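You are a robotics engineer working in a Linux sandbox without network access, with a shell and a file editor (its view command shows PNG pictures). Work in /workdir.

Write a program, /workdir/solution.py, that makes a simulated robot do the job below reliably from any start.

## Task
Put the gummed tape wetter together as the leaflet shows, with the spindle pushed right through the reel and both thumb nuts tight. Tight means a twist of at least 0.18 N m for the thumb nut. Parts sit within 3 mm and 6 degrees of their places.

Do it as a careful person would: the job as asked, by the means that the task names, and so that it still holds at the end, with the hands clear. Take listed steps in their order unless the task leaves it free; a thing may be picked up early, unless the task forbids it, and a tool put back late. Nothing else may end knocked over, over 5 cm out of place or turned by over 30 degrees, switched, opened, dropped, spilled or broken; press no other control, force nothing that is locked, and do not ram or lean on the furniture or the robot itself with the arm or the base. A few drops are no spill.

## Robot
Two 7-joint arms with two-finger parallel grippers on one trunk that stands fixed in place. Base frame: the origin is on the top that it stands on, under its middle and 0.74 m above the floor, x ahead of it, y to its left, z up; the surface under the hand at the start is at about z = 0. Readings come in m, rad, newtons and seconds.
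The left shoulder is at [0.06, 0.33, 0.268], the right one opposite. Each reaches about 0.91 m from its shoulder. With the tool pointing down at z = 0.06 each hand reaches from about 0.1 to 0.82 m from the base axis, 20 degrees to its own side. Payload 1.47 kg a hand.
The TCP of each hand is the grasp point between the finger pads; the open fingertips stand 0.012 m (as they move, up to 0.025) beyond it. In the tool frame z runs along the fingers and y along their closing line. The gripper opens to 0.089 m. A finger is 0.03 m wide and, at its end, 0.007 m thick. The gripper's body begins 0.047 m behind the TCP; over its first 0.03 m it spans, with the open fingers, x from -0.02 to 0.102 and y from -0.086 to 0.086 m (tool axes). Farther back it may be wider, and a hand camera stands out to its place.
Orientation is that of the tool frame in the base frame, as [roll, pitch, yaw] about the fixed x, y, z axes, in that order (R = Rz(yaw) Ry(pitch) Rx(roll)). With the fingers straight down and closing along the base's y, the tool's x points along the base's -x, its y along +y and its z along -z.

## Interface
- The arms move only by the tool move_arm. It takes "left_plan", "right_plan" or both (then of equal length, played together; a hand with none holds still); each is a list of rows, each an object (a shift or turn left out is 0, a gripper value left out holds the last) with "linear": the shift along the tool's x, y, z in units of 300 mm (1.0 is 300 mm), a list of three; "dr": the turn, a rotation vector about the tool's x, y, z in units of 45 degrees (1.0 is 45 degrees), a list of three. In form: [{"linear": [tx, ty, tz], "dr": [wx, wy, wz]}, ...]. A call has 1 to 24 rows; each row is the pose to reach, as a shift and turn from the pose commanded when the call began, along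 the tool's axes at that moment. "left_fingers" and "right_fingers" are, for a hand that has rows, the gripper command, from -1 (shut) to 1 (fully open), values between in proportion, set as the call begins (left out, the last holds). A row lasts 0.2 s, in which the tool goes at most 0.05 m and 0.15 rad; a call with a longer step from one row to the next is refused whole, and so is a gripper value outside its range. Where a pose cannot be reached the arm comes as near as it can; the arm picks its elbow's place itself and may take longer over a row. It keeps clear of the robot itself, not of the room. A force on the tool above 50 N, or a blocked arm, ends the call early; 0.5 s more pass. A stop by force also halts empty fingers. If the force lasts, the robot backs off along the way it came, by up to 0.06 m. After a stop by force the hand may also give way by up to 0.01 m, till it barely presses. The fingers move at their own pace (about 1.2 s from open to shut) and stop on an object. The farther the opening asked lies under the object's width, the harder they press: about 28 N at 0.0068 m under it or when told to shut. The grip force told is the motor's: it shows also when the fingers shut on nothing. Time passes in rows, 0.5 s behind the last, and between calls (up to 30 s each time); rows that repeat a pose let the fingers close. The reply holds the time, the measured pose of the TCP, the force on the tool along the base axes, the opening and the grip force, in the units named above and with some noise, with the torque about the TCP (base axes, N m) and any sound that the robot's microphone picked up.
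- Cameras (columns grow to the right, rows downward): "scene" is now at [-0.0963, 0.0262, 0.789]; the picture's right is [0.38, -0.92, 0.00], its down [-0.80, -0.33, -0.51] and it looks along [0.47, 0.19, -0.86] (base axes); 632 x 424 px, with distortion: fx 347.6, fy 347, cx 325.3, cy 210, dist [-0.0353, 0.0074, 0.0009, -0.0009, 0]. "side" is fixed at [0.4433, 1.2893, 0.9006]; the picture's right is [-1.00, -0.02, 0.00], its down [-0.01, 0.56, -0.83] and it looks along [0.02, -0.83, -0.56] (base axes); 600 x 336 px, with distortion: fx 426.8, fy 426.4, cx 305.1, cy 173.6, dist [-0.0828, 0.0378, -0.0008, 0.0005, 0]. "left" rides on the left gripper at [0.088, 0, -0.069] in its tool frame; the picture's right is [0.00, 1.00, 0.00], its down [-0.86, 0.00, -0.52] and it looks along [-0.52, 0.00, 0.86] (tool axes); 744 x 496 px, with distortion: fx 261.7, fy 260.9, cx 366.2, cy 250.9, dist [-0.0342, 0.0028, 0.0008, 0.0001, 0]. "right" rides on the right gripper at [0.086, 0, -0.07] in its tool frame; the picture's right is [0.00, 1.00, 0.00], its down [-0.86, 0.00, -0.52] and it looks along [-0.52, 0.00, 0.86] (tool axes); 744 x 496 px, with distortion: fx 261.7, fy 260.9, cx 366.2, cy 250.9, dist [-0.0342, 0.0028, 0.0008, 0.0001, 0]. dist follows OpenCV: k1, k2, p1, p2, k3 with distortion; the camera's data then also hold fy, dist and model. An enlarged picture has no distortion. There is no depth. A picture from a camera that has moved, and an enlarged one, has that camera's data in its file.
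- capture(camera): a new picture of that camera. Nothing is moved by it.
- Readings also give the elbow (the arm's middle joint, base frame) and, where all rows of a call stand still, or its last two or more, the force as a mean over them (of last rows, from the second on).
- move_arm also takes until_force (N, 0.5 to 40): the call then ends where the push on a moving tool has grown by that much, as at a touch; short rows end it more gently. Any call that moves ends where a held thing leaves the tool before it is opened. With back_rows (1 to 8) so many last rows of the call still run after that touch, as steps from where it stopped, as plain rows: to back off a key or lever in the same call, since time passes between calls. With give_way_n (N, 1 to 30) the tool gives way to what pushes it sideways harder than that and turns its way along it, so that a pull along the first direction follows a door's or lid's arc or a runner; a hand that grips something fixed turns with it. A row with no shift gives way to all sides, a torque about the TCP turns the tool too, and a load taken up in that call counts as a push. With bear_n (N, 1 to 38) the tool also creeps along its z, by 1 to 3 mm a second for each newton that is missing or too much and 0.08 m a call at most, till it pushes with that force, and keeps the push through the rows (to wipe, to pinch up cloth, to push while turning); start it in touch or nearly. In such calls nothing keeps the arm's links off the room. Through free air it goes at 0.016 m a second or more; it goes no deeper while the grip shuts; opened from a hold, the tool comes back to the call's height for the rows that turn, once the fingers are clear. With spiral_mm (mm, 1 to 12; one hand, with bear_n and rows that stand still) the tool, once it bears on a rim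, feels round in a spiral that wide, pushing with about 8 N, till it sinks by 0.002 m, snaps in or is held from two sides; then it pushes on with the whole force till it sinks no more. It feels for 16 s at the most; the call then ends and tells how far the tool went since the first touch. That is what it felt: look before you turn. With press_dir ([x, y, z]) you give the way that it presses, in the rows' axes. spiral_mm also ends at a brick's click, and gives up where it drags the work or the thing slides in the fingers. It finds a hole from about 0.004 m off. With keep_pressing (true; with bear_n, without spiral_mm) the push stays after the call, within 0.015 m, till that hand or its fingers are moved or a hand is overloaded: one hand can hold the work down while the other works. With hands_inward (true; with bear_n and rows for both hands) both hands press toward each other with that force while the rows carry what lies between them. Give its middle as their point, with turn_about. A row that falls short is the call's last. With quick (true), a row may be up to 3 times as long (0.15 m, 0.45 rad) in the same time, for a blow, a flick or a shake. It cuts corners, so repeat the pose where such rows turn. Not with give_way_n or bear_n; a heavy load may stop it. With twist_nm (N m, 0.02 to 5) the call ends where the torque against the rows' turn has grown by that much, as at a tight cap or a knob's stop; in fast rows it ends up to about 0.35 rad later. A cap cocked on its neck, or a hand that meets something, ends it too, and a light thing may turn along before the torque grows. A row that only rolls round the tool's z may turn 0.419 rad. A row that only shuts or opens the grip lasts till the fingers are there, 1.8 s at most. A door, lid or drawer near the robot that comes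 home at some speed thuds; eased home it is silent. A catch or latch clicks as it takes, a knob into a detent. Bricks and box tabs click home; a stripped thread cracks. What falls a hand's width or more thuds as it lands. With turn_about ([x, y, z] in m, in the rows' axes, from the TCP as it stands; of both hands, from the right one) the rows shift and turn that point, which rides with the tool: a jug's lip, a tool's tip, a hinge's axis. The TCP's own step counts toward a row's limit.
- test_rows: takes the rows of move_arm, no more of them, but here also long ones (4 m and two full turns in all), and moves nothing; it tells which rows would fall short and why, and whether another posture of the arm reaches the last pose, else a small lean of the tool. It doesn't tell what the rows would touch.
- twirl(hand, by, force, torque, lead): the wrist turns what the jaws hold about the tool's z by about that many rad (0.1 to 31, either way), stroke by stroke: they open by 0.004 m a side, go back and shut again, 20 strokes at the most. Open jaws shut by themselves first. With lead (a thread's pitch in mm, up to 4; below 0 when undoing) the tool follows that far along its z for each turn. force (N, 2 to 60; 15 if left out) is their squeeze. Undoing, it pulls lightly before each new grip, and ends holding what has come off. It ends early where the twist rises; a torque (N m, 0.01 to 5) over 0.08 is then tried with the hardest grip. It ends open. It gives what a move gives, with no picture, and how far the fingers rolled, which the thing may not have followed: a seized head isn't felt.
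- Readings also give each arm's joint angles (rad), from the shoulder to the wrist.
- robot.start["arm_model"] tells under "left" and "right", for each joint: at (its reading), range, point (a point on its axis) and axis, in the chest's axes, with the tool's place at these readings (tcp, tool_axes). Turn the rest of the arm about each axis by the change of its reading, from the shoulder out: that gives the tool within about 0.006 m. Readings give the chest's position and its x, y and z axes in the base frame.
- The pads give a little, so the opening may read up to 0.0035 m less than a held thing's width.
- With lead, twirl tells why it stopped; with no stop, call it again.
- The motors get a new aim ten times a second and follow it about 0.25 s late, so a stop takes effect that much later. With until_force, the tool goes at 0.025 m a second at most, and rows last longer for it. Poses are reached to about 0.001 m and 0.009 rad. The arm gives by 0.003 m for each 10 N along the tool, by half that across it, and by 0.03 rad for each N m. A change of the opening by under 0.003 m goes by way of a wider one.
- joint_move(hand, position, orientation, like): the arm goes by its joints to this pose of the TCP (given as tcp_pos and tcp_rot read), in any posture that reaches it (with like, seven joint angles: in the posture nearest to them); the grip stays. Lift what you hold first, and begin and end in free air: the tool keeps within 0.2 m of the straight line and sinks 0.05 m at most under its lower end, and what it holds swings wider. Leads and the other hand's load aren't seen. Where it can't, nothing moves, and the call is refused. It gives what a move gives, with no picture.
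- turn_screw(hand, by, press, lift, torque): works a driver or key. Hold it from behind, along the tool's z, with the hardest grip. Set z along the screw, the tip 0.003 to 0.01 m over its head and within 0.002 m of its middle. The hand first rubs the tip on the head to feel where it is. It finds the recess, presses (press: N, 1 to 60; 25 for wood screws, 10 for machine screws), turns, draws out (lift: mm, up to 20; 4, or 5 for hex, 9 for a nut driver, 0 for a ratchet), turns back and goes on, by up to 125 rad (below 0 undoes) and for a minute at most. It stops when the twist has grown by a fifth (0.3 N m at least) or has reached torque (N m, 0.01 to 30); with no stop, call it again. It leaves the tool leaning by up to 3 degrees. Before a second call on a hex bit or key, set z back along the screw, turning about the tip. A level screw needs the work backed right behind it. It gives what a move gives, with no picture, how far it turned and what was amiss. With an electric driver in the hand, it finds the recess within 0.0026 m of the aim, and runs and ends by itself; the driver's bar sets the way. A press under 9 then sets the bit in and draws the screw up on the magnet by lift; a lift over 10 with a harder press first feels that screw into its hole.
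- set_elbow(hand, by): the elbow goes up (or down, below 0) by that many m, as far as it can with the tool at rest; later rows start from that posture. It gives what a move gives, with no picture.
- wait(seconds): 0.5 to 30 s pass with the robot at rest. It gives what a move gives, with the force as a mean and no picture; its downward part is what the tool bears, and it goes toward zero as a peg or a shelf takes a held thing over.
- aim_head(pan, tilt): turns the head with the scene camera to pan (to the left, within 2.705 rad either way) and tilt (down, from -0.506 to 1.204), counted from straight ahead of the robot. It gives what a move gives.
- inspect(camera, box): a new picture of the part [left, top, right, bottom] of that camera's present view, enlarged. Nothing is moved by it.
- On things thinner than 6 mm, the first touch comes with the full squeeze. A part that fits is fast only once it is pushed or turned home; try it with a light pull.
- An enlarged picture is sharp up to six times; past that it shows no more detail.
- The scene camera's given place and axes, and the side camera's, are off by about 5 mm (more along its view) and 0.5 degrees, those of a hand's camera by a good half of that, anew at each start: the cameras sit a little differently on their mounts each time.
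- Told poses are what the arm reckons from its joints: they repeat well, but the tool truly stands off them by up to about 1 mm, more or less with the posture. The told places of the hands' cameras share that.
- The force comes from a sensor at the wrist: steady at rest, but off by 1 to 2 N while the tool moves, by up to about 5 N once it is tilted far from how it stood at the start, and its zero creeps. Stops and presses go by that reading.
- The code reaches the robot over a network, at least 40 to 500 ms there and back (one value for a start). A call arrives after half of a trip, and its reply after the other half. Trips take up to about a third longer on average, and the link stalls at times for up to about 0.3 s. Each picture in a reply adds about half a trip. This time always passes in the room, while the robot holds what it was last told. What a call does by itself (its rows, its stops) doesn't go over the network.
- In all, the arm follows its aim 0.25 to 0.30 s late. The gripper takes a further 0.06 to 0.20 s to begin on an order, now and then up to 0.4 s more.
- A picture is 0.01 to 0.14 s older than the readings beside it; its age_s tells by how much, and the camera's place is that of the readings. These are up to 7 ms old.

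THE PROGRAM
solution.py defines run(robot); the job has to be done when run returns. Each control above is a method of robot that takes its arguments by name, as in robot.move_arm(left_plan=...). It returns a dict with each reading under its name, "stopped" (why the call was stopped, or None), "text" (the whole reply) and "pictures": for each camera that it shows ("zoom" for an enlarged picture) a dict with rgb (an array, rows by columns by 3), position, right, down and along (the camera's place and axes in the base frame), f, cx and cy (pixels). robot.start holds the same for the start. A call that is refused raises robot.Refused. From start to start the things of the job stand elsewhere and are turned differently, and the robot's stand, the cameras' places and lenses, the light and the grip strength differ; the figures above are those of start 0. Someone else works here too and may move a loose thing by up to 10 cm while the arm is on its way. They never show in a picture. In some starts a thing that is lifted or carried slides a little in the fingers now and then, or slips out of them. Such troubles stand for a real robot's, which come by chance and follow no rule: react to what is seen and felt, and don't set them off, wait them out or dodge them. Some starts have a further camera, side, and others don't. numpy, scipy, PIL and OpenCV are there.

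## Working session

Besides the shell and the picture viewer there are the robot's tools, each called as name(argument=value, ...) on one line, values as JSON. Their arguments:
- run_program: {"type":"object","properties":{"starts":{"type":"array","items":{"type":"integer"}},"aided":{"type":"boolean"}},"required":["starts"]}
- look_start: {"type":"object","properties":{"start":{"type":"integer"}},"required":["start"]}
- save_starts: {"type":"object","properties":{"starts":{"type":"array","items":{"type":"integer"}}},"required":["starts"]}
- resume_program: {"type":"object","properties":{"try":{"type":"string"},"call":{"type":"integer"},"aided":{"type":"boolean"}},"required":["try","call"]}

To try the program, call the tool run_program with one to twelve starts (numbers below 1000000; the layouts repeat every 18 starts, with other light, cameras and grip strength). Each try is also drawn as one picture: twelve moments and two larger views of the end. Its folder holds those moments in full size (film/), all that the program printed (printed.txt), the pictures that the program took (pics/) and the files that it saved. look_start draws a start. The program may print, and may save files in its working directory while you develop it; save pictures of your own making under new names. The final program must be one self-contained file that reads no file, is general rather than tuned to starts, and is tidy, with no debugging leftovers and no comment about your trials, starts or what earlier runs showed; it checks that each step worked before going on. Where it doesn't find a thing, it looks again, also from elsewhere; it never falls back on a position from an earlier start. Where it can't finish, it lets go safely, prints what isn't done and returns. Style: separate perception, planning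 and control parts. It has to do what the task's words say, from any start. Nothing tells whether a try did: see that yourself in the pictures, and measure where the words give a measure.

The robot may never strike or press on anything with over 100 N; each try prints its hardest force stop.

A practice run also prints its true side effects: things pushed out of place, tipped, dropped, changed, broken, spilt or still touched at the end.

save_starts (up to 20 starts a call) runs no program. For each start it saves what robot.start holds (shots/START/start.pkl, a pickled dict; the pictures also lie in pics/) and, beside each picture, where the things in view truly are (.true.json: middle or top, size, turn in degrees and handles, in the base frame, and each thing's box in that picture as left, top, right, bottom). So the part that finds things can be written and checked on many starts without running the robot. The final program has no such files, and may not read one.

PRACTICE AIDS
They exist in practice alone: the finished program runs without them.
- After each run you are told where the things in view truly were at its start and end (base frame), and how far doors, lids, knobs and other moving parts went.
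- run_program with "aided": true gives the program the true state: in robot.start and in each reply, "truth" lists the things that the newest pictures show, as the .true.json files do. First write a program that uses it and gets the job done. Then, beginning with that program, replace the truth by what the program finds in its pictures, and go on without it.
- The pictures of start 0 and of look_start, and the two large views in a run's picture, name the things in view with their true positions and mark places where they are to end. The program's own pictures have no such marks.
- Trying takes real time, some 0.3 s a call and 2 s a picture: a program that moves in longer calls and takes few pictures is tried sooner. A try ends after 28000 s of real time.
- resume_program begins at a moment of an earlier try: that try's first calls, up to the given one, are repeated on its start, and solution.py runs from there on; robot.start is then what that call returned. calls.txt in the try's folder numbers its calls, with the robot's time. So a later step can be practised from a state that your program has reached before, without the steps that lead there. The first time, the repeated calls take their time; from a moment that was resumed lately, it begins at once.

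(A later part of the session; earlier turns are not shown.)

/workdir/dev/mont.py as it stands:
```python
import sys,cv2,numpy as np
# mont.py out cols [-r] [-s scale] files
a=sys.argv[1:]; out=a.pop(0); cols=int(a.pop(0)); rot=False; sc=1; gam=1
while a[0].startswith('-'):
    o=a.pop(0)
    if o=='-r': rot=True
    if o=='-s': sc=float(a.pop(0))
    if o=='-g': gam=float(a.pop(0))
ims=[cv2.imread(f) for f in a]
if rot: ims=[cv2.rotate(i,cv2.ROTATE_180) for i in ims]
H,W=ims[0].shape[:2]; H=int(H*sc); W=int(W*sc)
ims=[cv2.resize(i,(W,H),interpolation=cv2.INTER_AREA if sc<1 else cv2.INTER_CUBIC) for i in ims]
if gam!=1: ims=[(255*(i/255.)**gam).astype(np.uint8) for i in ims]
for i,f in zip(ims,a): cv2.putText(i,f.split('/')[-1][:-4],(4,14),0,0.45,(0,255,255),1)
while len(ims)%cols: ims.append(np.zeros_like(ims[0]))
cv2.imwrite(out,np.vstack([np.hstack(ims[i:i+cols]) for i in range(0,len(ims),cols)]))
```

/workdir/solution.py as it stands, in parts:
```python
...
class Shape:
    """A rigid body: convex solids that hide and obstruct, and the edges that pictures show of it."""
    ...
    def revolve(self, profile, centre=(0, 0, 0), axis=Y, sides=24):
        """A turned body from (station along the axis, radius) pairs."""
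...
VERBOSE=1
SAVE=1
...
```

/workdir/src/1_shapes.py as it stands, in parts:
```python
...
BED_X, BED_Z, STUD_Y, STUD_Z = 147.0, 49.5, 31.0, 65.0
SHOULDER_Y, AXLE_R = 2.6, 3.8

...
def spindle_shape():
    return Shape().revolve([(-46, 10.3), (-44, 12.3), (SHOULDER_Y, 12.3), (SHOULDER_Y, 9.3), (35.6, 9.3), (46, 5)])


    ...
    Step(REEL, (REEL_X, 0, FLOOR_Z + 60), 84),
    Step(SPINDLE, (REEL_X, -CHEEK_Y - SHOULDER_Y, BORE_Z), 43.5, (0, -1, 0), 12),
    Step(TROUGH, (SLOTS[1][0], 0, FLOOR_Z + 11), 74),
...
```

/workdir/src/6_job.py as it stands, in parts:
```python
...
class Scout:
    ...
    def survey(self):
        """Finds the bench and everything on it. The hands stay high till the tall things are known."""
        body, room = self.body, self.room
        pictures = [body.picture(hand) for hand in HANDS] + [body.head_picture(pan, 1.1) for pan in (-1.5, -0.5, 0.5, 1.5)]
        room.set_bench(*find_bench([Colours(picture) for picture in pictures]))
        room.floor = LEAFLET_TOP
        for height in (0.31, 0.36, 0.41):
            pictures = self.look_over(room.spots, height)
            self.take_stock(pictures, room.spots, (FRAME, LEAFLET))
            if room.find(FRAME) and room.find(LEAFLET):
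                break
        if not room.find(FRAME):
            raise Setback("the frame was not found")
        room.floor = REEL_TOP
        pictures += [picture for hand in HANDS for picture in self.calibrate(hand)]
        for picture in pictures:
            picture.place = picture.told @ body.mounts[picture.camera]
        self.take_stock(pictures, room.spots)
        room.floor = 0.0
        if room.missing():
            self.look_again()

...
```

resume_program(try="014_start31", call=164)

```text
start 31: the program ran to its end; ended at 329 s after 11 calls; force stops 0; side effects: none; picture: runs/015_start31/film.png
truly, at the start (base frame, m): tape wetter frame middle [0.443, 0.183, 0.048], turned -135.0 degrees; gummed tape reel middle [0.735, 0.396, 0.068], turned -105.0 degrees; reel spindle middle [0.664, 0.241, 0.013], turned -149.0 degrees; water trough middle [0.535, 0.435, 0.011], turned 10.0 degrees; wetting roller middle [0.156, 0.266, 0.02], turned 131.0 degrees; guide roller middle [0.201, 0.001, 0.031], turned -131.0 degrees; pressure roller middle [0.325, -0.066, 0.012], turned 160.0 degrees; guide roller middle [0.126, -0.085, 0.031], turned -131.0 degrees; tear bar middle [0.343, 0.264, 0.005], turned 26.0 degrees; thumb nut middle [0.237, 0.166, 0.008], turned -146.0 degrees; thumb nut middle [0.115, 0.117, 0.008], turned 39.0 degrees; leaflet middle [0.628, -0.034, 0.133], turned -135.0 degrees; roller rack middle [0.187, -0.015, 0.018], turned -131.0 degrees
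truly, at the end (base frame, m): tape wetter frame middle [0.443, 0.183, 0.048], turned -135.0 degrees; gummed tape reel middle [0.522, 0.259, 0.074], turned 45.0 degrees; reel spindle middle [0.508, 0.273, 0.075], turned -135.0 degrees; water trough middle [0.535, 0.435, 0.011], turned 10.0 degrees; wetting roller middle [0.156, 0.266, 0.02], turned 131.0 degrees; guide roller middle [0.201, 0.001, 0.031], turned -131.0 degrees; pressure roller middle [0.325, -0.066, 0.012], turned 160.0 degrees; guide roller middle [0.126, -0.085, 0.031], turned -131.0 degrees; tear bar middle [0.343, 0.264, 0.005], turned 26.0 degrees; thumb nut middle [0.237, 0.166, 0.008], turned -146.0 degrees; thumb nut middle [0.115, 0.117, 0.008], turned 39.0 degrees; reel holder middle [0.728, 0.371, 0.02], turned -105.0 degrees; leaflet middle [0.628, -0.034, 0.133], turned -135.0 degrees
```

```bash
cd /workdir; ls runs/015_start31; cat runs/015_start31/log.txt | cut -c1-200; python dev/mont.py tmp/m.jpg 2 runs/015_start31/z*.png runs/015_start31/w0.png
```

```text
calls.txt
film
film.png
log.txt
pics
printed.txt
solution.py
w0.png
w1.png
w2.png
z0.png
z1.png
z2.png
  [1] t=318.2 move_arm left n=5 p=[0.5336, 0.4361, 0.2392] w=0.0695 F=[0.1, -0.2, 0.2] 
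[ True]
  [3] t=320.3 joint_move left n=0 p=[0.4257, 0.1884, 0.1602] w=0.0695 F=[0.2, -0.1, 0.2] 
[ True]
  [6] t=322.1 joint_move left n=0 p=[0.449, 0.1657, 0.1596] w=0.0695 F=[0.0, -0.1, 0.0] 
[ True]
  [9] t=327.8 joint_move left n=0 p=[0.5927, 0.355, 0.16] w=0.0695 F=[0.0, -0.3, 0.0] 
```

View /workdir/tmp/m.jpg

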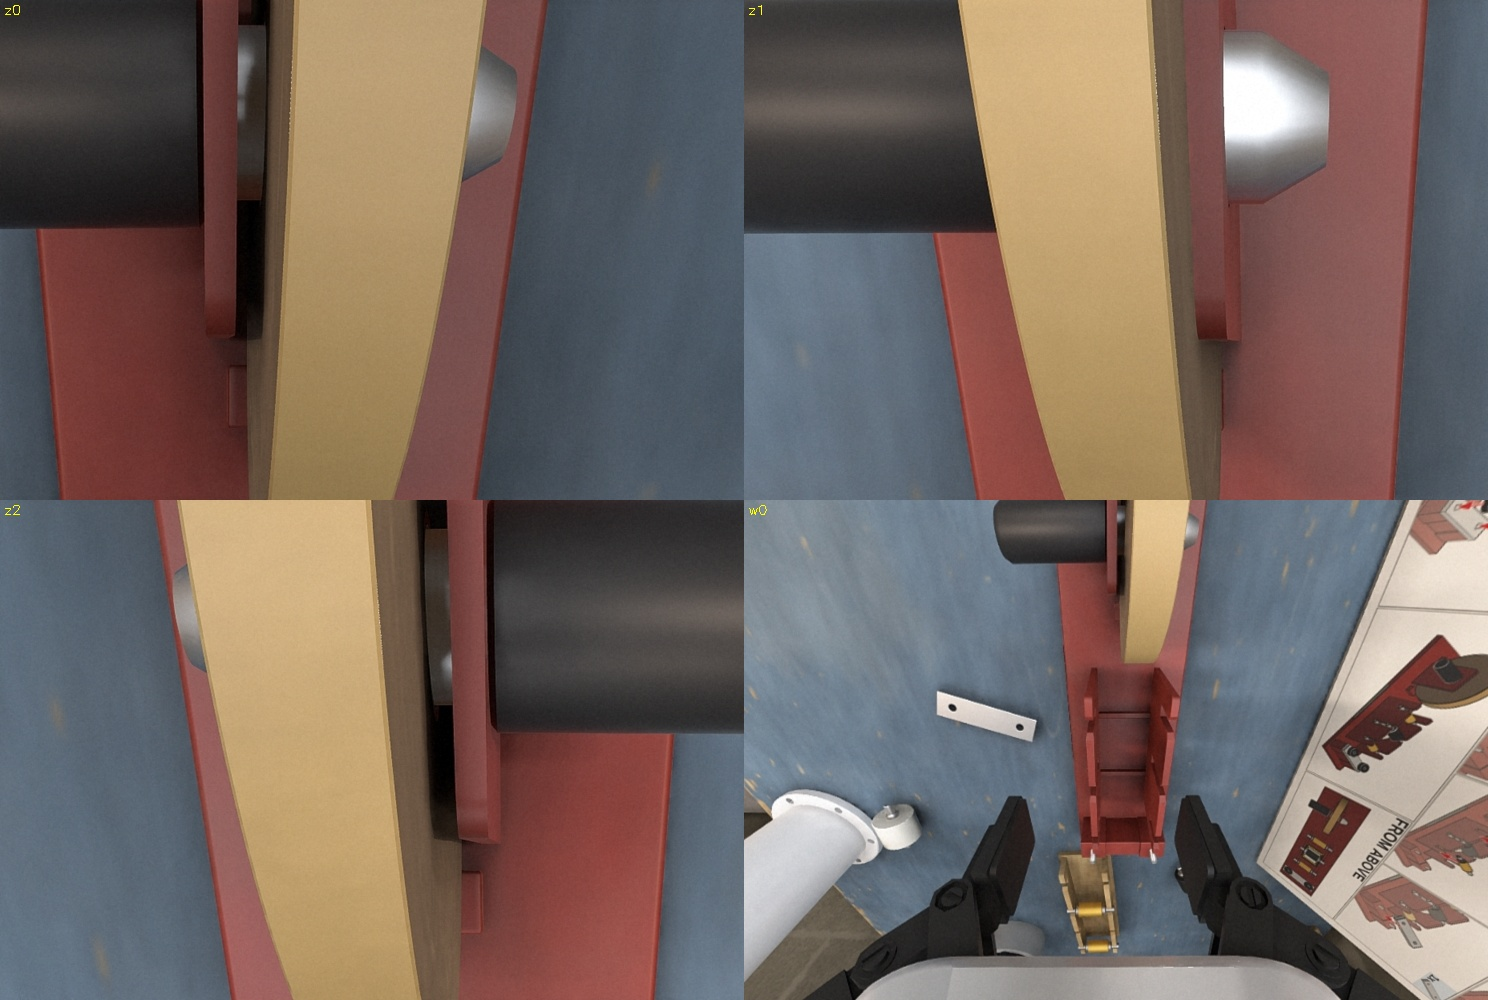

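```bash
cd /workdir; python - <<'E'
import re
p='src/1_shapes.py'; s=open(p).read()
s=s.replace("SHOULDER_Y, AXLE_R = 2.6, 3.8","SHOULDER_Y, AXLE_R = 4.0, 3.8")
s=s.replace("return Shape().revolve([(-46, 10.3), (-44, 12.3), (SHOULDER_Y, 12.3), (SHOULDER_Y, 9.3), (35.6, 9.3), (46, 5)])",
"return Shape().revolve([(-46, 10.3), (-44, 12.3), (2.8, 12.3), (SHOULDER_Y, 9.3), (35.6, 9.3), (46, 5)])")
s=s.replace("BORE_Z), 43.5, (0, -1, 0), 12)","BORE_Z), 42, (0, -1, 0), 12)")
open(p,'w').write(s)
p='src/6_job.py'; s=open(p).read()
s=s.replace("for pan in (-1.5, -0.5, 0.5, 1.5)]","for pan in (-0.5, -1.5, 1.5, 0.5)]")
open(p,'w').write(s)
E
cat > build.sh <<'E'
#!/bin/bash
# build.sh [final | VERBOSE SAVE [extra files]]
cd /workdir
cat src/*.py > solution.py
if [ "$1" != final ]; then
  echo -e "\nVERBOSE=${1:-1}\nSAVE=${2:-1}" >> solution.py; cat dev/x_dev.py "${@:3}" >> solution.py
else
  sed -i '/# DEV$/d' solution.py
fi
python -c "import ast;ast.parse(open('solution.py').read())" && wc -l solution.py
E
./build.sh 1 1; df -h /workdir | tail -1; du -sh runs/014_start31
```

```text
1915 solution.py
/dev/vda        252G  2.2G   79G   3% /
77M	runs/014_start31
```

run_program(starts=[36,37,38,39,40,41,42,43,44])

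```text
start 36: the program ran to its end; ended at 784 s after 463 calls; force stops 0; side effects: none; picture: runs/016_start36/film.png
truly, at the start (base frame, m): tape wetter frame middle [0.51, 0.117, 0.048], turned -131.0 degrees; gummed tape reel middle [0.72, 0.432, 0.068], turned -161.0 degrees; reel spindle middle [0.684, 0.348, 0.016], turned 25.0 degrees; water trough middle [0.48, 0.301, 0.011], turned -4.0 degrees; wetting roller middle [0.375, -0.138, 0.02], turned 148.0 degrees; guide roller middle [0.174, -0.048, 0.031], turned -144.0 degrees; pressure roller middle [0.235, 0.05, 0.012], turned 72.0 degrees; guide roller middle [0.081, -0.115, 0.031], turned -144.0 degrees; tear bar middle [0.325, 0.235, 0.005], turned 72.0 degrees; thumb nut middle [0.249, 0.314, 0.008], turned -43.0 degrees; thumb nut middle [0.18, 0.188, 0.008], turned -148.0 degrees; leaflet middle [0.627, -0.017, 0.133], turned -135.0 degrees; roller rack middle [0.157, -0.061, 0.018], turned -144.0 degrees
truly, at the end (base frame, m): tape wetter frame middle [0.51, 0.117, 0.048], turned -131.0 degrees; gummed tape reel middle [0.583, 0.199, 0.074], turned -131.0 degrees; reel spindle middle [0.568, 0.212, 0.075], turned -131.0 degrees; water trough middle [0.484, 0.087, 0.023], turned -130.0 degrees; wetting roller middle [0.485, 0.087, 0.042], turned -131.0 degrees; guide roller middle [0.518, 0.126, 0.06], turned -130.0 degrees; pressure roller middle [0.485, 0.087, 0.074], turned -131.0 degrees; guide roller middle [0.451, 0.047, 0.06], turned -130.0 degrees; tear bar middle [0.415, 0.006, 0.054], turned -131.0 degrees; thumb nut middle [0.438, -0.015, 0.066], turned -53.0 degrees; thumb nut middle [0.391, 0.025, 0.066], turned 150.0 degrees
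[264] Setback: the tear bar is caught 14 mm before its seat.
The tape wetter is together, and both thumb nuts are tight.
calls 463 cpu 106

start 37: the program ran to its end; ended at 571 s after 285 calls; force stops 0; side effects: none; picture: runs/016_start37/film.png
truly, at the start (base frame, m): tape wetter frame middle [0.32, 0.225, 0.048], turned 134.0 degrees; gummed tape reel middle [0.56, 0.356, 0.068], turned -141.0 degrees; reel spindle middle [0.394, 0.46, 0.013], turned 127.0 degrees; water trough middle [0.325, 0.393, 0.011], turned -55.0 degrees; wetting roller middle [0.159, 0.195, 0.02], turned -35.0 degrees; guide roller middle [0.231, -0.043, 0.031], turned -139.0 degrees; pressure roller middle [0.034, -0.178, 0.012], turned -121.0 degrees; guide roller middle [0.145, -0.119, 0.031], turned -139.0 degrees; tear bar middle [0.252, 0.112, 0.005], turned -12.0 degrees; thumb nut middle [0.048, 0.113, 0.008], turned -31.0 degrees; thumb nut middle [0.123, -0.023, 0.008], turned 171.0 degrees; leaflet middle [0.567, 0.018, 0.133], turned -139.0 degrees; roller rack middle [0.215, -0.058, 0.018], turned -139.0 degrees; reel holder middle [0.54, 0.34, 0.02], turned -141.0 degrees
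truly, at the end (base frame, m): tape wetter frame middle [0.32, 0.225, 0.048], turned 134.0 degrees; gummed tape reel middle [0.394, 0.144, 0.074], turned 134.0 degrees; reel spindle middle [0.409, 0.158, 0.075], turned -46.0 degrees; water trough middle [0.292, 0.254, 0.023], turned 134.0 degrees; wetting roller middle [0.292, 0.254, 0.042], turned 134.0 degrees; guide roller middle [0.328, 0.216, 0.06], turned -46.0 degrees; pressure roller middle [0.292, 0.254, 0.074], turned 134.0 degrees; guide roller middle [0.255, 0.291, 0.06], turned -46.0 degrees; tear bar middle [0.322, -0.185, 0.005], turned -11.0 degrees; thumb nut middle [0.048, 0.113, 0.008], turned -31.0 degrees; thumb nut middle [0.123, -0.023, 0.008], turned 171.0 degrees; roller rack middle [0.214, -0.058, 0.018], turned -138.0 degrees; taped trimmings bundle middle [0.219, -0.431, 0.016], turned -135.0 degrees; leaflet middle [0.567, 0.018, 0.133], turned -139.0 degrees
[130] Setback: the trough is caught 6 mm before its seat.
[180] Setback: joint_move was refused: it found no way there; nothing moved.
[182] Setback: no clear route for the left arm.
[274] Setback: no clear route for the right arm.
[274] Setback: no clear route for the right arm.
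[275] Setback: no clear route for the right arm.
[275] Setback: no clear route for the right arm.
[276] Setback: no clear route for the right arm.
[276] Setback: no clear route for the right arm.
[277] Setback: no clear route for the right arm.
[277] Setback: no clear route for the right arm.
[278] Setback: no clear route for the right arm.
[278] Setback: no clear route for the right arm.
Not done: tear bar, thumb nut, thumb nut.
calls 285 cpu 114

start 38: the program ran to its end; ended at 815 s after 450 calls; force stops 0; side effects: none; picture: runs/016_start38/film.png
truly, at the start (base frame, m): tape wetter frame middle [0.387, 0.043, 0.048], turned -134.0 degrees; gummed tape reel middle [0.629, 0.45, 0.068], turned -154.0 degrees; reel spindle middle [0.703, 0.336, 0.013], turned -56.0 degrees; water trough middle [0.329, 0.244, 0.011], turned -19.0 degrees; wetting roller middle [0.192, 0.256, 0.02], turned -59.0 degrees; guide roller middle [0.154, -0.011, 0.031], turned -128.0 degrees; pressure roller middle [0.035, -0.168, 0.012], turned -37.0 degrees; guide roller middle [0.083, -0.101, 0.031], turned -128.0 degrees; tear bar middle [0.193, -0.136, 0.005], turned -106.0 degrees; thumb nut middle [0.232, 0.129, 0.008], turned 7.0 degrees; thumb nut middle [0.285, 0.105, 0.008], turned 30.0 degrees; leaflet middle [0.572, -0.005, 0.133], turned -135.0 degrees; reel holder middle [0.606, 0.439, 0.02], turned -154.0 degrees; roller rack middle [0.141, -0.028, 0.018], turned -128.0 degrees; taped trimmings bundle middle [0.255, -0.396, 0.016], turned -135.0 degrees
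truly, at the end (base frame, m): tape wetter frame middle [0.387, 0.043, 0.048], turned -134.0 degrees; gummed tape reel middle [0.465, 0.121, 0.074], turned 46.0 degrees; reel spindle middle [0.45, 0.135, 0.074], turned -134.0 degrees; water trough middle [0.359, 0.015, 0.023], turned -134.0 degrees; wetting roller middle [0.358, 0.014, 0.042], turned -134.0 degrees; guide roller middle [0.396, 0.051, 0.06], turned 46.0 degrees; pressure roller middle [0.359, 0.015, 0.074], turned 46.0 degrees; guide roller middle [0.322, -0.023, 0.06], turned -134.0 degrees; tear bar middle [0.284, -0.063, 0.054], turned -134.0 degrees; thumb nut middle [0.262, -0.04, 0.066], turned 121.0 degrees; thumb nut middle [0.306, -0.084, 0.066], turned 27.0 degrees; leaflet middle [0.572, -0.005, 0.133], turned -135.0 degrees
[91] Setback: no clear route for the left arm.
[161] Setback: joint_move was refused: it found no way there; nothing moved.
[166] Setback: joint_move was refused: it found no way there; nothing moved.
[181] Setback: no clear route for the left arm.
The tape wetter is together, and both thumb nuts are tight.
calls 450 cpu 101

start 39: the program ran to its end; ended at 314 s after 160 calls; force stops 0; side effects: none; picture: runs/016_start39/film.png
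truly, at the start (base frame, m): tape wetter frame middle [0.317, -0.174, 0.048], turned -48.0 degrees; gummed tape reel middle [0.147, 0.115, 0.068], turned -33.0 degrees; reel spindle middle [0.061, -0.085, 0.013], turned -74.0 degrees; water trough middle [0.38, -0.057, 0.011], turned 32.0 degrees; wetting roller middle [0.685, -0.602, 0.02], turned -142.0 degrees; guide roller middle [0.559, -0.421, 0.031], turned -70.0 degrees; pressure roller middle [0.746, -0.425, 0.012], turned 98.0 degrees; guide roller middle [0.599, -0.529, 0.031], turned -70.0 degrees; tear bar middle [0.197, -0.211, 0.005], turned 30.0 degrees; thumb nut middle [0.334, -0.372, 0.008], turned 78.0 degrees; thumb nut middle [0.326, -0.448, 0.008], turned 30.0 degrees; roller rack middle [0.567, -0.441, 0.018], turned -70.0 degrees; leaflet middle [0.556, 0.023, 0.133], turned -47.0 degrees
truly, at the end (base frame, m): tape wetter frame middle [0.317, -0.174, 0.048], turned -48.0 degrees; gummed tape reel middle [0.245, -0.091, 0.074], turned -48.0 degrees; reel spindle middle [0.23, -0.104, 0.075], turned -48.0 degrees; water trough middle [0.344, -0.203, 0.023], turned 132.0 degrees; wetting roller middle [0.695, -0.674, 0.02], turned -142.0 degrees; guide roller middle [0.559, -0.421, 0.031], turned -70.0 degrees; pressure roller middle [0.746, -0.425, 0.012], turned 98.0 degrees; guide roller middle [0.599, -0.529, 0.031], turned -70.0 degrees; tear bar middle [0.197, -0.211, 0.005], turned 30.0 degrees; thumb nut middle [0.334, -0.372, 0.008], turned 78.0 degrees; thumb nut middle [0.326, -0.448, 0.008], turned 30.0 degrees; roller rack middle [0.567, -0.441, 0.018], turned -70.0 degrees; leaflet middle [0.556, 0.023, 0.133], turned -47.0 degrees; reel holder middle [0.169, 0.101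, 0.02], turned -33.0 degrees
[109] Setback: joint_move was refused: it found no way there; nothing moved.
[144] Setback: joint_move was refused: it found no way there; nothing moved.
[145] Setback: joint_move was refused: it found no way there; nothing moved.
[146] Setback: joint_move was refused: it found no way there; nothing moved.
[147] Setback: joint_move was refused: it found no way there; nothing moved.
[149] Setback: joint_move was refused: it found no way there; nothing moved.
[150] Setback: joint_move was refused: it found no way there; nothing moved.
[151] Setback: joint_move was refused: it found no way there; nothing moved.
[152] Setback: joint_move was refused: it found no way there; nothing moved.
[153] Setback: joint_move was refused: it found no way there; nothing moved.
[154] Setback: joint_move was refused: it found no way there; nothing moved.
Not done: wetting roller, pressure roller, guide roller, guide roller, tear bar, thumb nut, thumb nut.
calls 160 cpu 92

start 40: the program ran to its end; ended at 851 s after 478 calls; force stops 0; side effects: none; picture: runs/016_start40/film.png
truly, at the start (base frame, m): tape wetter frame middle [0.392, -0.126, 0.048], turned -40.0 degrees; gummed tape reel middle [0.147, 0.108, 0.068], turned -28.0 degrees; reel spindle middle [0.14, -0.012, 0.013], turned -135.0 degrees; water trough middle [0.249, -0.161, 0.011], turned 86.0 degrees; wetting roller middle [0.653, -0.332, 0.02], turned 86.0 degrees; guide roller middle [0.566, -0.446, 0.031], turned -85.0 degrees; pressure roller middle [0.345, -0.413, 0.012], turned 163.0 degrees; guide roller middle [0.576, -0.561, 0.031], turned -85.0 degrees; tear bar middle [0.122, -0.112, 0.005], turned -8.0 degrees; thumb nut middle [0.233, -0.361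, 0.008], turned -18.0 degrees; thumb nut middle [0.328, -0.457, 0.008], turned -173.0 degrees; leaflet middle [0.632, -0.071, 0.133], turned -46.0 degrees; roller rack middle [0.568, -0.468, 0.018], turned -85.0 degrees; reel holder middle [0.17, 0.096, 0.02], turned -28.0 degrees
truly, at the end (base frame, m): tape wetter frame middle [0.392, -0.126, 0.048], turned -40.0 degrees; gummed tape reel middle [0.309, -0.053, 0.074], turned -40.0 degrees; reel spindle middle [0.296, -0.068, 0.074], turned -40.0 degrees; water trough middle [0.423, -0.152, 0.023], turned -40.0 degrees; wetting roller middle [0.422, -0.152, 0.042], turned 140.0 degrees; guide roller middle [0.462, -0.186, 0.06], turned -40.0 degrees; pressure roller middle [0.422, -0.151, 0.074], turned 140.0 degrees; guide roller middle [0.383, -0.119, 0.06], turned -40.0 degrees; tear bar middle [0.504, -0.221, 0.054], turned -40.0 degrees; thumb nut middle [0.524, -0.197, 0.066], turned -177.0 degrees; thumb nut middle [0.484, -0.244, 0.066], turned 121.0 degrees
[99] Setback: joint_move was refused: it found no way there; nothing moved.
[236] Setback: the guide roller is not where it was.
The tape wetter is together, and both thumb nuts are tight.
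calls 478 cpu 139

start 41: the program ran to its end; ended at 822 s after 487 calls; force stops 0; side effects: none; picture: runs/016_start41/film.png
truly, at the start (base frame, m): tape wetter frame middle [0.457, -0.15, 0.048], turned -38.0 degrees; gummed tape reel middle [0.135, 0.068, 0.068], turned -53.0 degrees; reel spindle middle [0.255, 0.008, 0.017], turned 126.0 degrees; water trough middle [0.357, -0.339, 0.011], turned -161.0 degrees; wetting roller middle [0.753, -0.294, 0.02], turned -70.0 degrees; guide roller middle [0.62, -0.412, 0.031], turned -37.0 degrees; pressure roller middle [0.769, -0.528, 0.012], turned -65.0 degrees; guide roller middle [0.711, -0.482, 0.031], turned -37.0 degrees; tear bar middle [0.232, -0.306, 0.005], turned 177.0 degrees; thumb nut middle [0.428, -0.305, 0.008], turned 173.0 degrees; thumb nut middle [0.374, -0.416, 0.008], turned -173.0 degrees; roller rack middle [0.637, -0.425, 0.018], turned -37.0 degrees; leaflet middle [0.605, 0.012, 0.133], turned -49.0 degrees; reel holder middle [0.151, 0.047, 0.02], turned -53.0 degrees
truly, at the end (base frame, m): tape wetter frame middle [0.457, -0.15, 0.048], turned -38.0 degrees; gummed tape reel middle [0.372, -0.081, 0.074], turned -38.0 degrees; reel spindle middle [0.359, -0.097, 0.074], turned -38.0 degrees; water trough middle [0.489, -0.175, 0.023], turned 142.0 degrees; wetting roller middle [0.488, -0.175, 0.042], turned -38.0 degrees; guide roller middle [0.529, -0.206, 0.06], turned -38.0 degrees; pressure roller middle [0.488, -0.174, 0.074], turned -38.0 degrees; guide roller middle [0.447, -0.143, 0.06], turned -38.0 degrees; tear bar middle [0.574, -0.24, 0.054], turned -38.0 degrees; thumb nut middle [0.592, -0.216, 0.066], turned 12.0 degrees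; thumb nut middle [0.554, -0.265, 0.066], turned 148.0 degrees
[390] Setback: the thumb nut is not where it was.
The tape wetter is together, and both thumb nuts are tight.
calls 487 cpu 125

start 42: the program ran to its end; ended at 124 s after 57 calls; force stops 0; side effects: none; picture: runs/016_start42/film.png
truly, at the start (base frame, m): tape wetter frame middle [0.346, -0.218, 0.048], turned -37.0 degrees; gummed tape reel middle [0.147, 0.146, 0.068], turned -22.0 degrees; reel spindle middle [0.124, -0.015, 0.013], turned -105.0 degrees; water trough middle [0.157, -0.211, 0.011], turned -2.0 degrees; wetting roller middle [0.244, -0.43, 0.024], turned -77.0 degrees; guide roller middle [0.579, -0.395, 0.031], turned -45.0 degrees; pressure roller middle [0.735, -0.457, 0.012], turned 55.0 degrees; guide roller middle [0.66, -0.476, 0.031], turned -45.0 degrees; tear bar middle [0.204, -0.428, 0.005], turned 41.0 degrees; thumb nut middle [0.351, -0.486, 0.008], turned 153.0 degrees; thumb nut middle [0.48, -0.432, 0.008], turned -122.0 degrees; leaflet middle [0.521, -0.082, 0.133], turned -38.0 degrees; roller rack middle [0.594, -0.41, 0.018], turned -45.0 degrees; reel holder middle [0.171, 0.137, 0.02], turned -22.0 degrees
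truly, at the end (base frame, m): tape wetter frame middle [0.346, -0.218, 0.048], turned -37.0 degrees; gummed tape reel middle [0.147, 0.146, 0.068], turned -22.0 degrees; reel spindle middle [0.124, -0.015, 0.013], turned -105.0 degrees; water trough middle [0.157, -0.211, 0.011], turned -2.0 degrees; wetting roller middle [0.244, -0.43, 0.024], turned -77.0 degrees; guide roller middle [0.579, -0.395, 0.031], turned -45.0 degrees; pressure roller middle [0.735, -0.457, 0.012], turned 55.0 degrees; guide roller middle [0.66, -0.476, 0.031], turned -45.0 degrees; tear bar middle [0.204, -0.428, 0.005], turned 41.0 degrees; thumb nut middle [0.351, -0.486, 0.008], turned 153.0 degrees; thumb nut middle [0.48, -0.432, 0.008], turned -122.0 degrees; leaflet middle [0.521, -0.082, 0.133], turned -38.0 degrees; roller rack middle [0.594, -0.41, 0.018], turned -45.0 degrees; reel holder middle [0.171, 0.137, 0.02], turned -22.0 degrees
[57] Setback: no clear route for the left arm.
[57] Setback: no clear route for the left arm.
[57] Setback: no clear route for the right arm.
[57] Setback: no clear route for the left arm.
[57] Setback: no clear route for the left arm.
[57] Setback: no clear route for the right arm.
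[57] Setback: no clear route for the right arm.
[57] Setback: no clear route for the left arm.
[57] Setback: no clear route for the left arm.
[57] Setback: no clear route for the right arm.
Not done: reel, spindle, trough, wetting roller, pressure roller, guide roller, guide roller, tear bar, thumb nut, thumb nut.
calls 57 cpu 71

start 43: the program ran to its end; ended at 896 s after 484 calls; force stops 0; side effects: none; picture: runs/016_start43/film.png
truly, at the start (base frame, m): tape wetter frame middle [0.4, 0.202, 0.048], turned -135.0 degrees; gummed tape reel middle [0.58, 0.559, 0.068], turned -110.0 degrees; reel spindle middle [0.419, 0.62, 0.013], turned -50.0 degrees; water trough middle [0.346, 0.324, 0.011], turned 43.0 degrees; wetting roller middle [0.429, 0.082, 0.02], turned 87.0 degrees; guide roller middle [0.149, -0.023, 0.031], turned -146.0 degrees; pressure roller middle [0.14, 0.201, 0.012], turned 91.0 degrees; guide roller middle [0.054, -0.088, 0.031], turned -146.0 degrees; tear bar middle [0.182, 0.274, 0.005], turned 16.0 degrees; thumb nut middle [0.246, 0.223, 0.008], turned 172.0 degrees; thumb nut middle [0.224, 0.083, 0.008], turned -27.0 degrees; leaflet middle [0.611, 0.03, 0.133], turned -136.0 degrees; reel holder middle [0.571, 0.534, 0.02], turned -110.0 degrees
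truly, at the end (base frame, m): tape wetter frame middle [0.4, 0.201, 0.048], turned -135.0 degrees; gummed tape reel middle [0.479, 0.278, 0.074], turned -135.0 degrees; reel spindle middle [0.465, 0.292, 0.074], turned 45.0 degrees; water trough middle [0.372, 0.173, 0.023], turned -135.0 degrees; wetting roller middle [0.372, 0.173, 0.042], turned -135.0 degrees; guide roller middle [0.409, 0.21, 0.06], turned -135.0 degrees; pressure roller middle [0.371, 0.173, 0.074], turned -135.0 degrees; guide roller middle [0.335, 0.137, 0.06], turned -135.0 degrees; tear bar middle [0.295, 0.098, 0.054], turned 45.0 degrees; thumb nut middle [0.274, 0.119, 0.066], turned 165.0 degrees; thumb nut middle [0.318, 0.075, 0.066], turned -122.0 degrees
[71] Setback: the reel has slipped out of the fingers.
[188] Setback: joint_move was refused: it found no way there; nothing moved.
[246] Setback: joint_move was refused: it found no way there; nothing moved.
[247] Setback: no clear route for the left arm.
[250] Setback: joint_move was refused: it found no way there; nothing moved.
[251] Setback: no clear route for the left arm.
[254] Setback: joint_move was refused: it found no way there; nothing moved.
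[257] Setback: joint_move was refused: it found no way there; nothing moved.
[259] Setback: joint_move was refused: it found no way there; nothing moved.
[259] Setback: no clear route for the left arm.
The tape wetter is together, and both thumb nuts are tight.
calls 484 cpu 105

start 44: the program ran to its end; ended at 892 s after 655 calls; force stops 0; side effects: none; picture: runs/016_start44/film.png
truly, at the start (base frame, m): tape wetter frame middle [0.304, -0.275, 0.048], turned 37.0 degrees; gummed tape reel middle [0.194, 0.089, 0.068], turned -45.0 degrees; reel spindle middle [0.367, 0.083, 0.013], turned 175.0 degrees; water trough middle [0.183, -0.155, 0.011], turned -135.0 degrees; wetting roller middle [0.773, -0.423, 0.02], turned -106.0 degrees; guide roller middle [0.572, -0.481, 0.031], turned -25.0 degrees; pressure roller middle [0.308, -0.452, 0.012], turned -151.0 degrees; guide roller middle [0.676, -0.53, 0.031], turned -25.0 degrees; tear bar middle [0.538, -0.233, 0.005], turned 94.0 degrees; thumb nut middle [0.382, -0.399, 0.008], turned -70.0 degrees; thumb nut middle [0.485, -0.38, 0.008], turned -148.0 degrees; leaflet middle [0.659, -0.072, 0.133], turned -56.0 degrees; roller rack middle [0.591, -0.49, 0.018], turned -25.0 degrees; reel holder middle [0.212, 0.071, 0.02], turned -45.0 degrees
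truly, at the end (base frame, m): tape wetter frame middle [0.304, -0.275, 0.048], turned 37.0 degrees; gummed tape reel middle [0.215, -0.34, 0.074], turned -143.0 degrees; reel spindle middle [0.227, -0.356, 0.074], turned 37.0 degrees; water trough middle [0.336, -0.25, 0.023], turned -143.0 degrees; wetting roller middle [0.336, -0.251, 0.042], turned -143.0 degrees; guide roller middle [0.295, -0.283, 0.06], turned 37.0 degrees; pressure roller middle [0.336, -0.251, 0.074], turned 37.0 degrees; guide roller middle [0.378, -0.22, 0.06], turned 37.0 degrees; tear bar middle [0.422, -0.185, 0.054], turned -143.0 degrees; thumb nut middle [0.44, -0.211, 0.066], turned 64.0 degrees; thumb nut middle [0.402, -0.161, 0.066], turned 136.0 degrees
[133] Setback: the trough is caught 77 mm before its seat.
[144] Setback: the trough is caught 78 mm before its seat.
[183] Setback: the wetting roller is caught 3 mm before its seat.
The tape wetter is together, and both thumb nuts are tight.
calls 655 cpu 91
```

```bash
cd /workdir; for s in 37 39 42; do echo "=== $s"; grep -n -B3 "Setback" runs/016_start$s/log.txt | cut -c1-170 | head -60; done
```

```text
=== 37
110-  [129] t=266.1 move_arm left n=24 p=[0.2929, 0.2532, 0.0535] w=0.056 F=[0.0, -0.3, 0.7] ["stopped in row 22 (left hand): the force on the tool changed by as much as 
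111-   short 6.1 stopped in row 22 (left hand): the force on the tool changed by as much as was asked; the commanded pose now lies on the row's line, as far along as the 
112-  [130] t=269.5 move_arm left n=13 p=[0.2921, 0.2534, 0.1554] w=0.056 F=[0.2, 0.1, -0.2] 
113:Setback: the trough is caught 6 mm before its seat.
--
169-  [178] t=348.5 joint_move right n=0 p=[0.2431, -0.1758, 0.4197] w=0.048 F=[-0.2, -0.1, 0.1] 
170-  [179] t=349.7 joint_move right n=0 p=[0.2434, -0.1756, 0.4198] w=0.048 F=[-0.2, -0.3, 0.0] 
171-  [180] joint_move REFUSED it found no way there; nothing moved
172:Setback: joint_move was refused: it found no way there; nothing moved.
173-== pressure roller left 12.9 
174-  [181] t=355.1 joint_move right n=0 p=[0.2433, -0.1756, 0.4198] w=0.048 F=[-0.2, -0.1, 0.0] 
175-  [182] t=356.3 joint_move right n=0 p=[0.2434, -0.1756, 0.4198] w=0.048 F=[0.0, -0.2, 0.0] 
176:Setback: no clear route for the left arm.
--
277-  [272] t=530.0 move_arm right n=1 p=[0.2512, 0.1113, 0.0304] w=0.024 F=[-0.8, -0.2, 0.1] 
278-  [273] t=532.2 move_arm right n=7 p=[0.2513, 0.1109, 0.1228] w=0.024 F=[-0.5, 0.0, -0.3] 
279-  [274] t=534.3 joint_move left n=0 p=[0.3206, 0.1111, 0.4201] w=0.032 F=[-0.2, -0.3, 0.3] 
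280:Setback: no clear route for the right arm.
281:Setback: no clear route for the right arm.
282-  [275] t=538.1 joint_move left n=0 p=[0.3201, 0.1119, 0.42] w=0.032 F=[-0.1, -0.4, 0.3] 
283:Setback: no clear route for the right arm.
284:Setback: no clear route for the right arm.
285-  [276] t=542.2 joint_move left n=0 p=[0.3201, 0.1119, 0.42] w=0.032 F=[-0.1, -0.4, 0.1] 
286:Setback: no clear route for the right arm.
287:Setback: no clear route for the right arm.
288-  [277] t=546.2 joint_move left n=0 p=[0.3201, 0.1119, 0.42] w=0.032 F=[0.0, -0.3, 0.1] 
289:Setback: no clear route for the right arm.
290:Setback: no clear route for the right arm.
291-  [278] t=550.1 joint_move left n=0 p=[0.3201, 0.1119, 0.42] w=0.032 F=[-0.2, -0.4, -0.1] 
292:Setback: no clear route for the right arm.
293:Setback: no clear route for the right arm.
=== 39
92-  [108] fit20 spindle sup 0.87 len 0.272 at [ 0.228 -0.105  0.077] d [ 0.1 -0.9  1.1] [-0.1 -0.  -0.4]
93-== trough right 19.3 
94-  [109] joint_move REFUSED it found no way there; nothing moved
95:Setback: joint_move was refused: it found no way there; nothing moved.
--
133-  [142] t=273.2 move_arm right n=1 p=[0.6842, -0.5986, 0.0401] w=0.0401 F=[-0.1, -0.6, 0.4] 
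134-  [143] t=275.2 move_arm right n=7 p=[0.6832, -0.5979, 0.1317] w=0.0401 F=[-0.1, -0.2, -1.8] 
135-  [144] joint_move REFUSED it found no way there; nothing moved
136:Setback: joint_move was refused: it found no way there; nothing moved.
137-  [145] joint_move REFUSED it found no way there; nothing moved
138:Setback: joint_move was refused: it found no way there; nothing moved.
139-  [146] joint_move REFUSED it found no way there; nothing moved
140:Setback: joint_move was refused: it found no way there; nothing moved.
141-  [147] joint_move REFUSED it found no way there; nothing moved
142:Setback: joint_move was refused: it found no way there; nothing moved.
143-  [148] t=288.9 joint_move right n=0 p=[0.6837, -0.5974, 0.1899] w=0.0401 F=[-0.7, -0.8, -0.8] 
144-  [149] joint_move REFUSED it found no way there; nothing moved
145:Setback: joint_move was refused: it found no way there; nothing moved.
146-  [150] joint_move REFUSED it found no way there; nothing moved
147:Setback: joint_move was refused: it found no way there; nothing moved.
148-  [151] joint_move REFUSED it found no way there; nothing moved
149:Setback: joint_move was refused: it found no way there; nothing moved.
150-  [152] joint_move REFUSED it found no way there; nothing moved
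151:Setback: joint_move was refused: it found no way there; nothing moved.
152-  [153] joint_move REFUSED it found no way there; nothing moved
153:Setback: joint_move was refused: it found no way there; nothing moved.
154-  [154] joint_move REFUSED it found no way there; nothing moved
155:Setback: joint_move was refused: it found no way there; nothing moved.
=== 42
36-  [57] fit2 frame sup 0.00 len 0.000 at [ 0.343 -0.219 -0.002] d [ 0. -0.  0.] [ 0. -0. -0.] mount [0. 0. 0.] [0. 0. 0.]
37-  stock from 14 pics, 1079 cells: gone [] new [('reel holder', 172, 134, -3, -22), ('roller rack', 592, -410, -1, 135), ('bundle', 962, -309, -1, 134), ('reel', -350, 
38-== reel left 7.9 
39:Setback: no clear route for the left arm.
40-== reel left 7.9 
41:Setback: no clear route for the left arm.
42-== reel right 8.2 
43:Setback: no clear route for the right arm.
44-== reel left 9.9 
45:Setback: no clear route for the left arm.
46-== reel left 9.9 
47:Setback: no clear route for the left arm.
48-== reel right 10.1 
49:Setback: no clear route for the right arm.
50-== reel right 11.4 
51:Setback: no clear route for the right arm.
52-== reel left 12.2 
53:Setback: no clear route for the left arm.
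54-== reel left 12.2 
55:Setback: no clear route for the left arm.
56-== reel right 13.3 
57:Setback: no clear route for the right arm.
```

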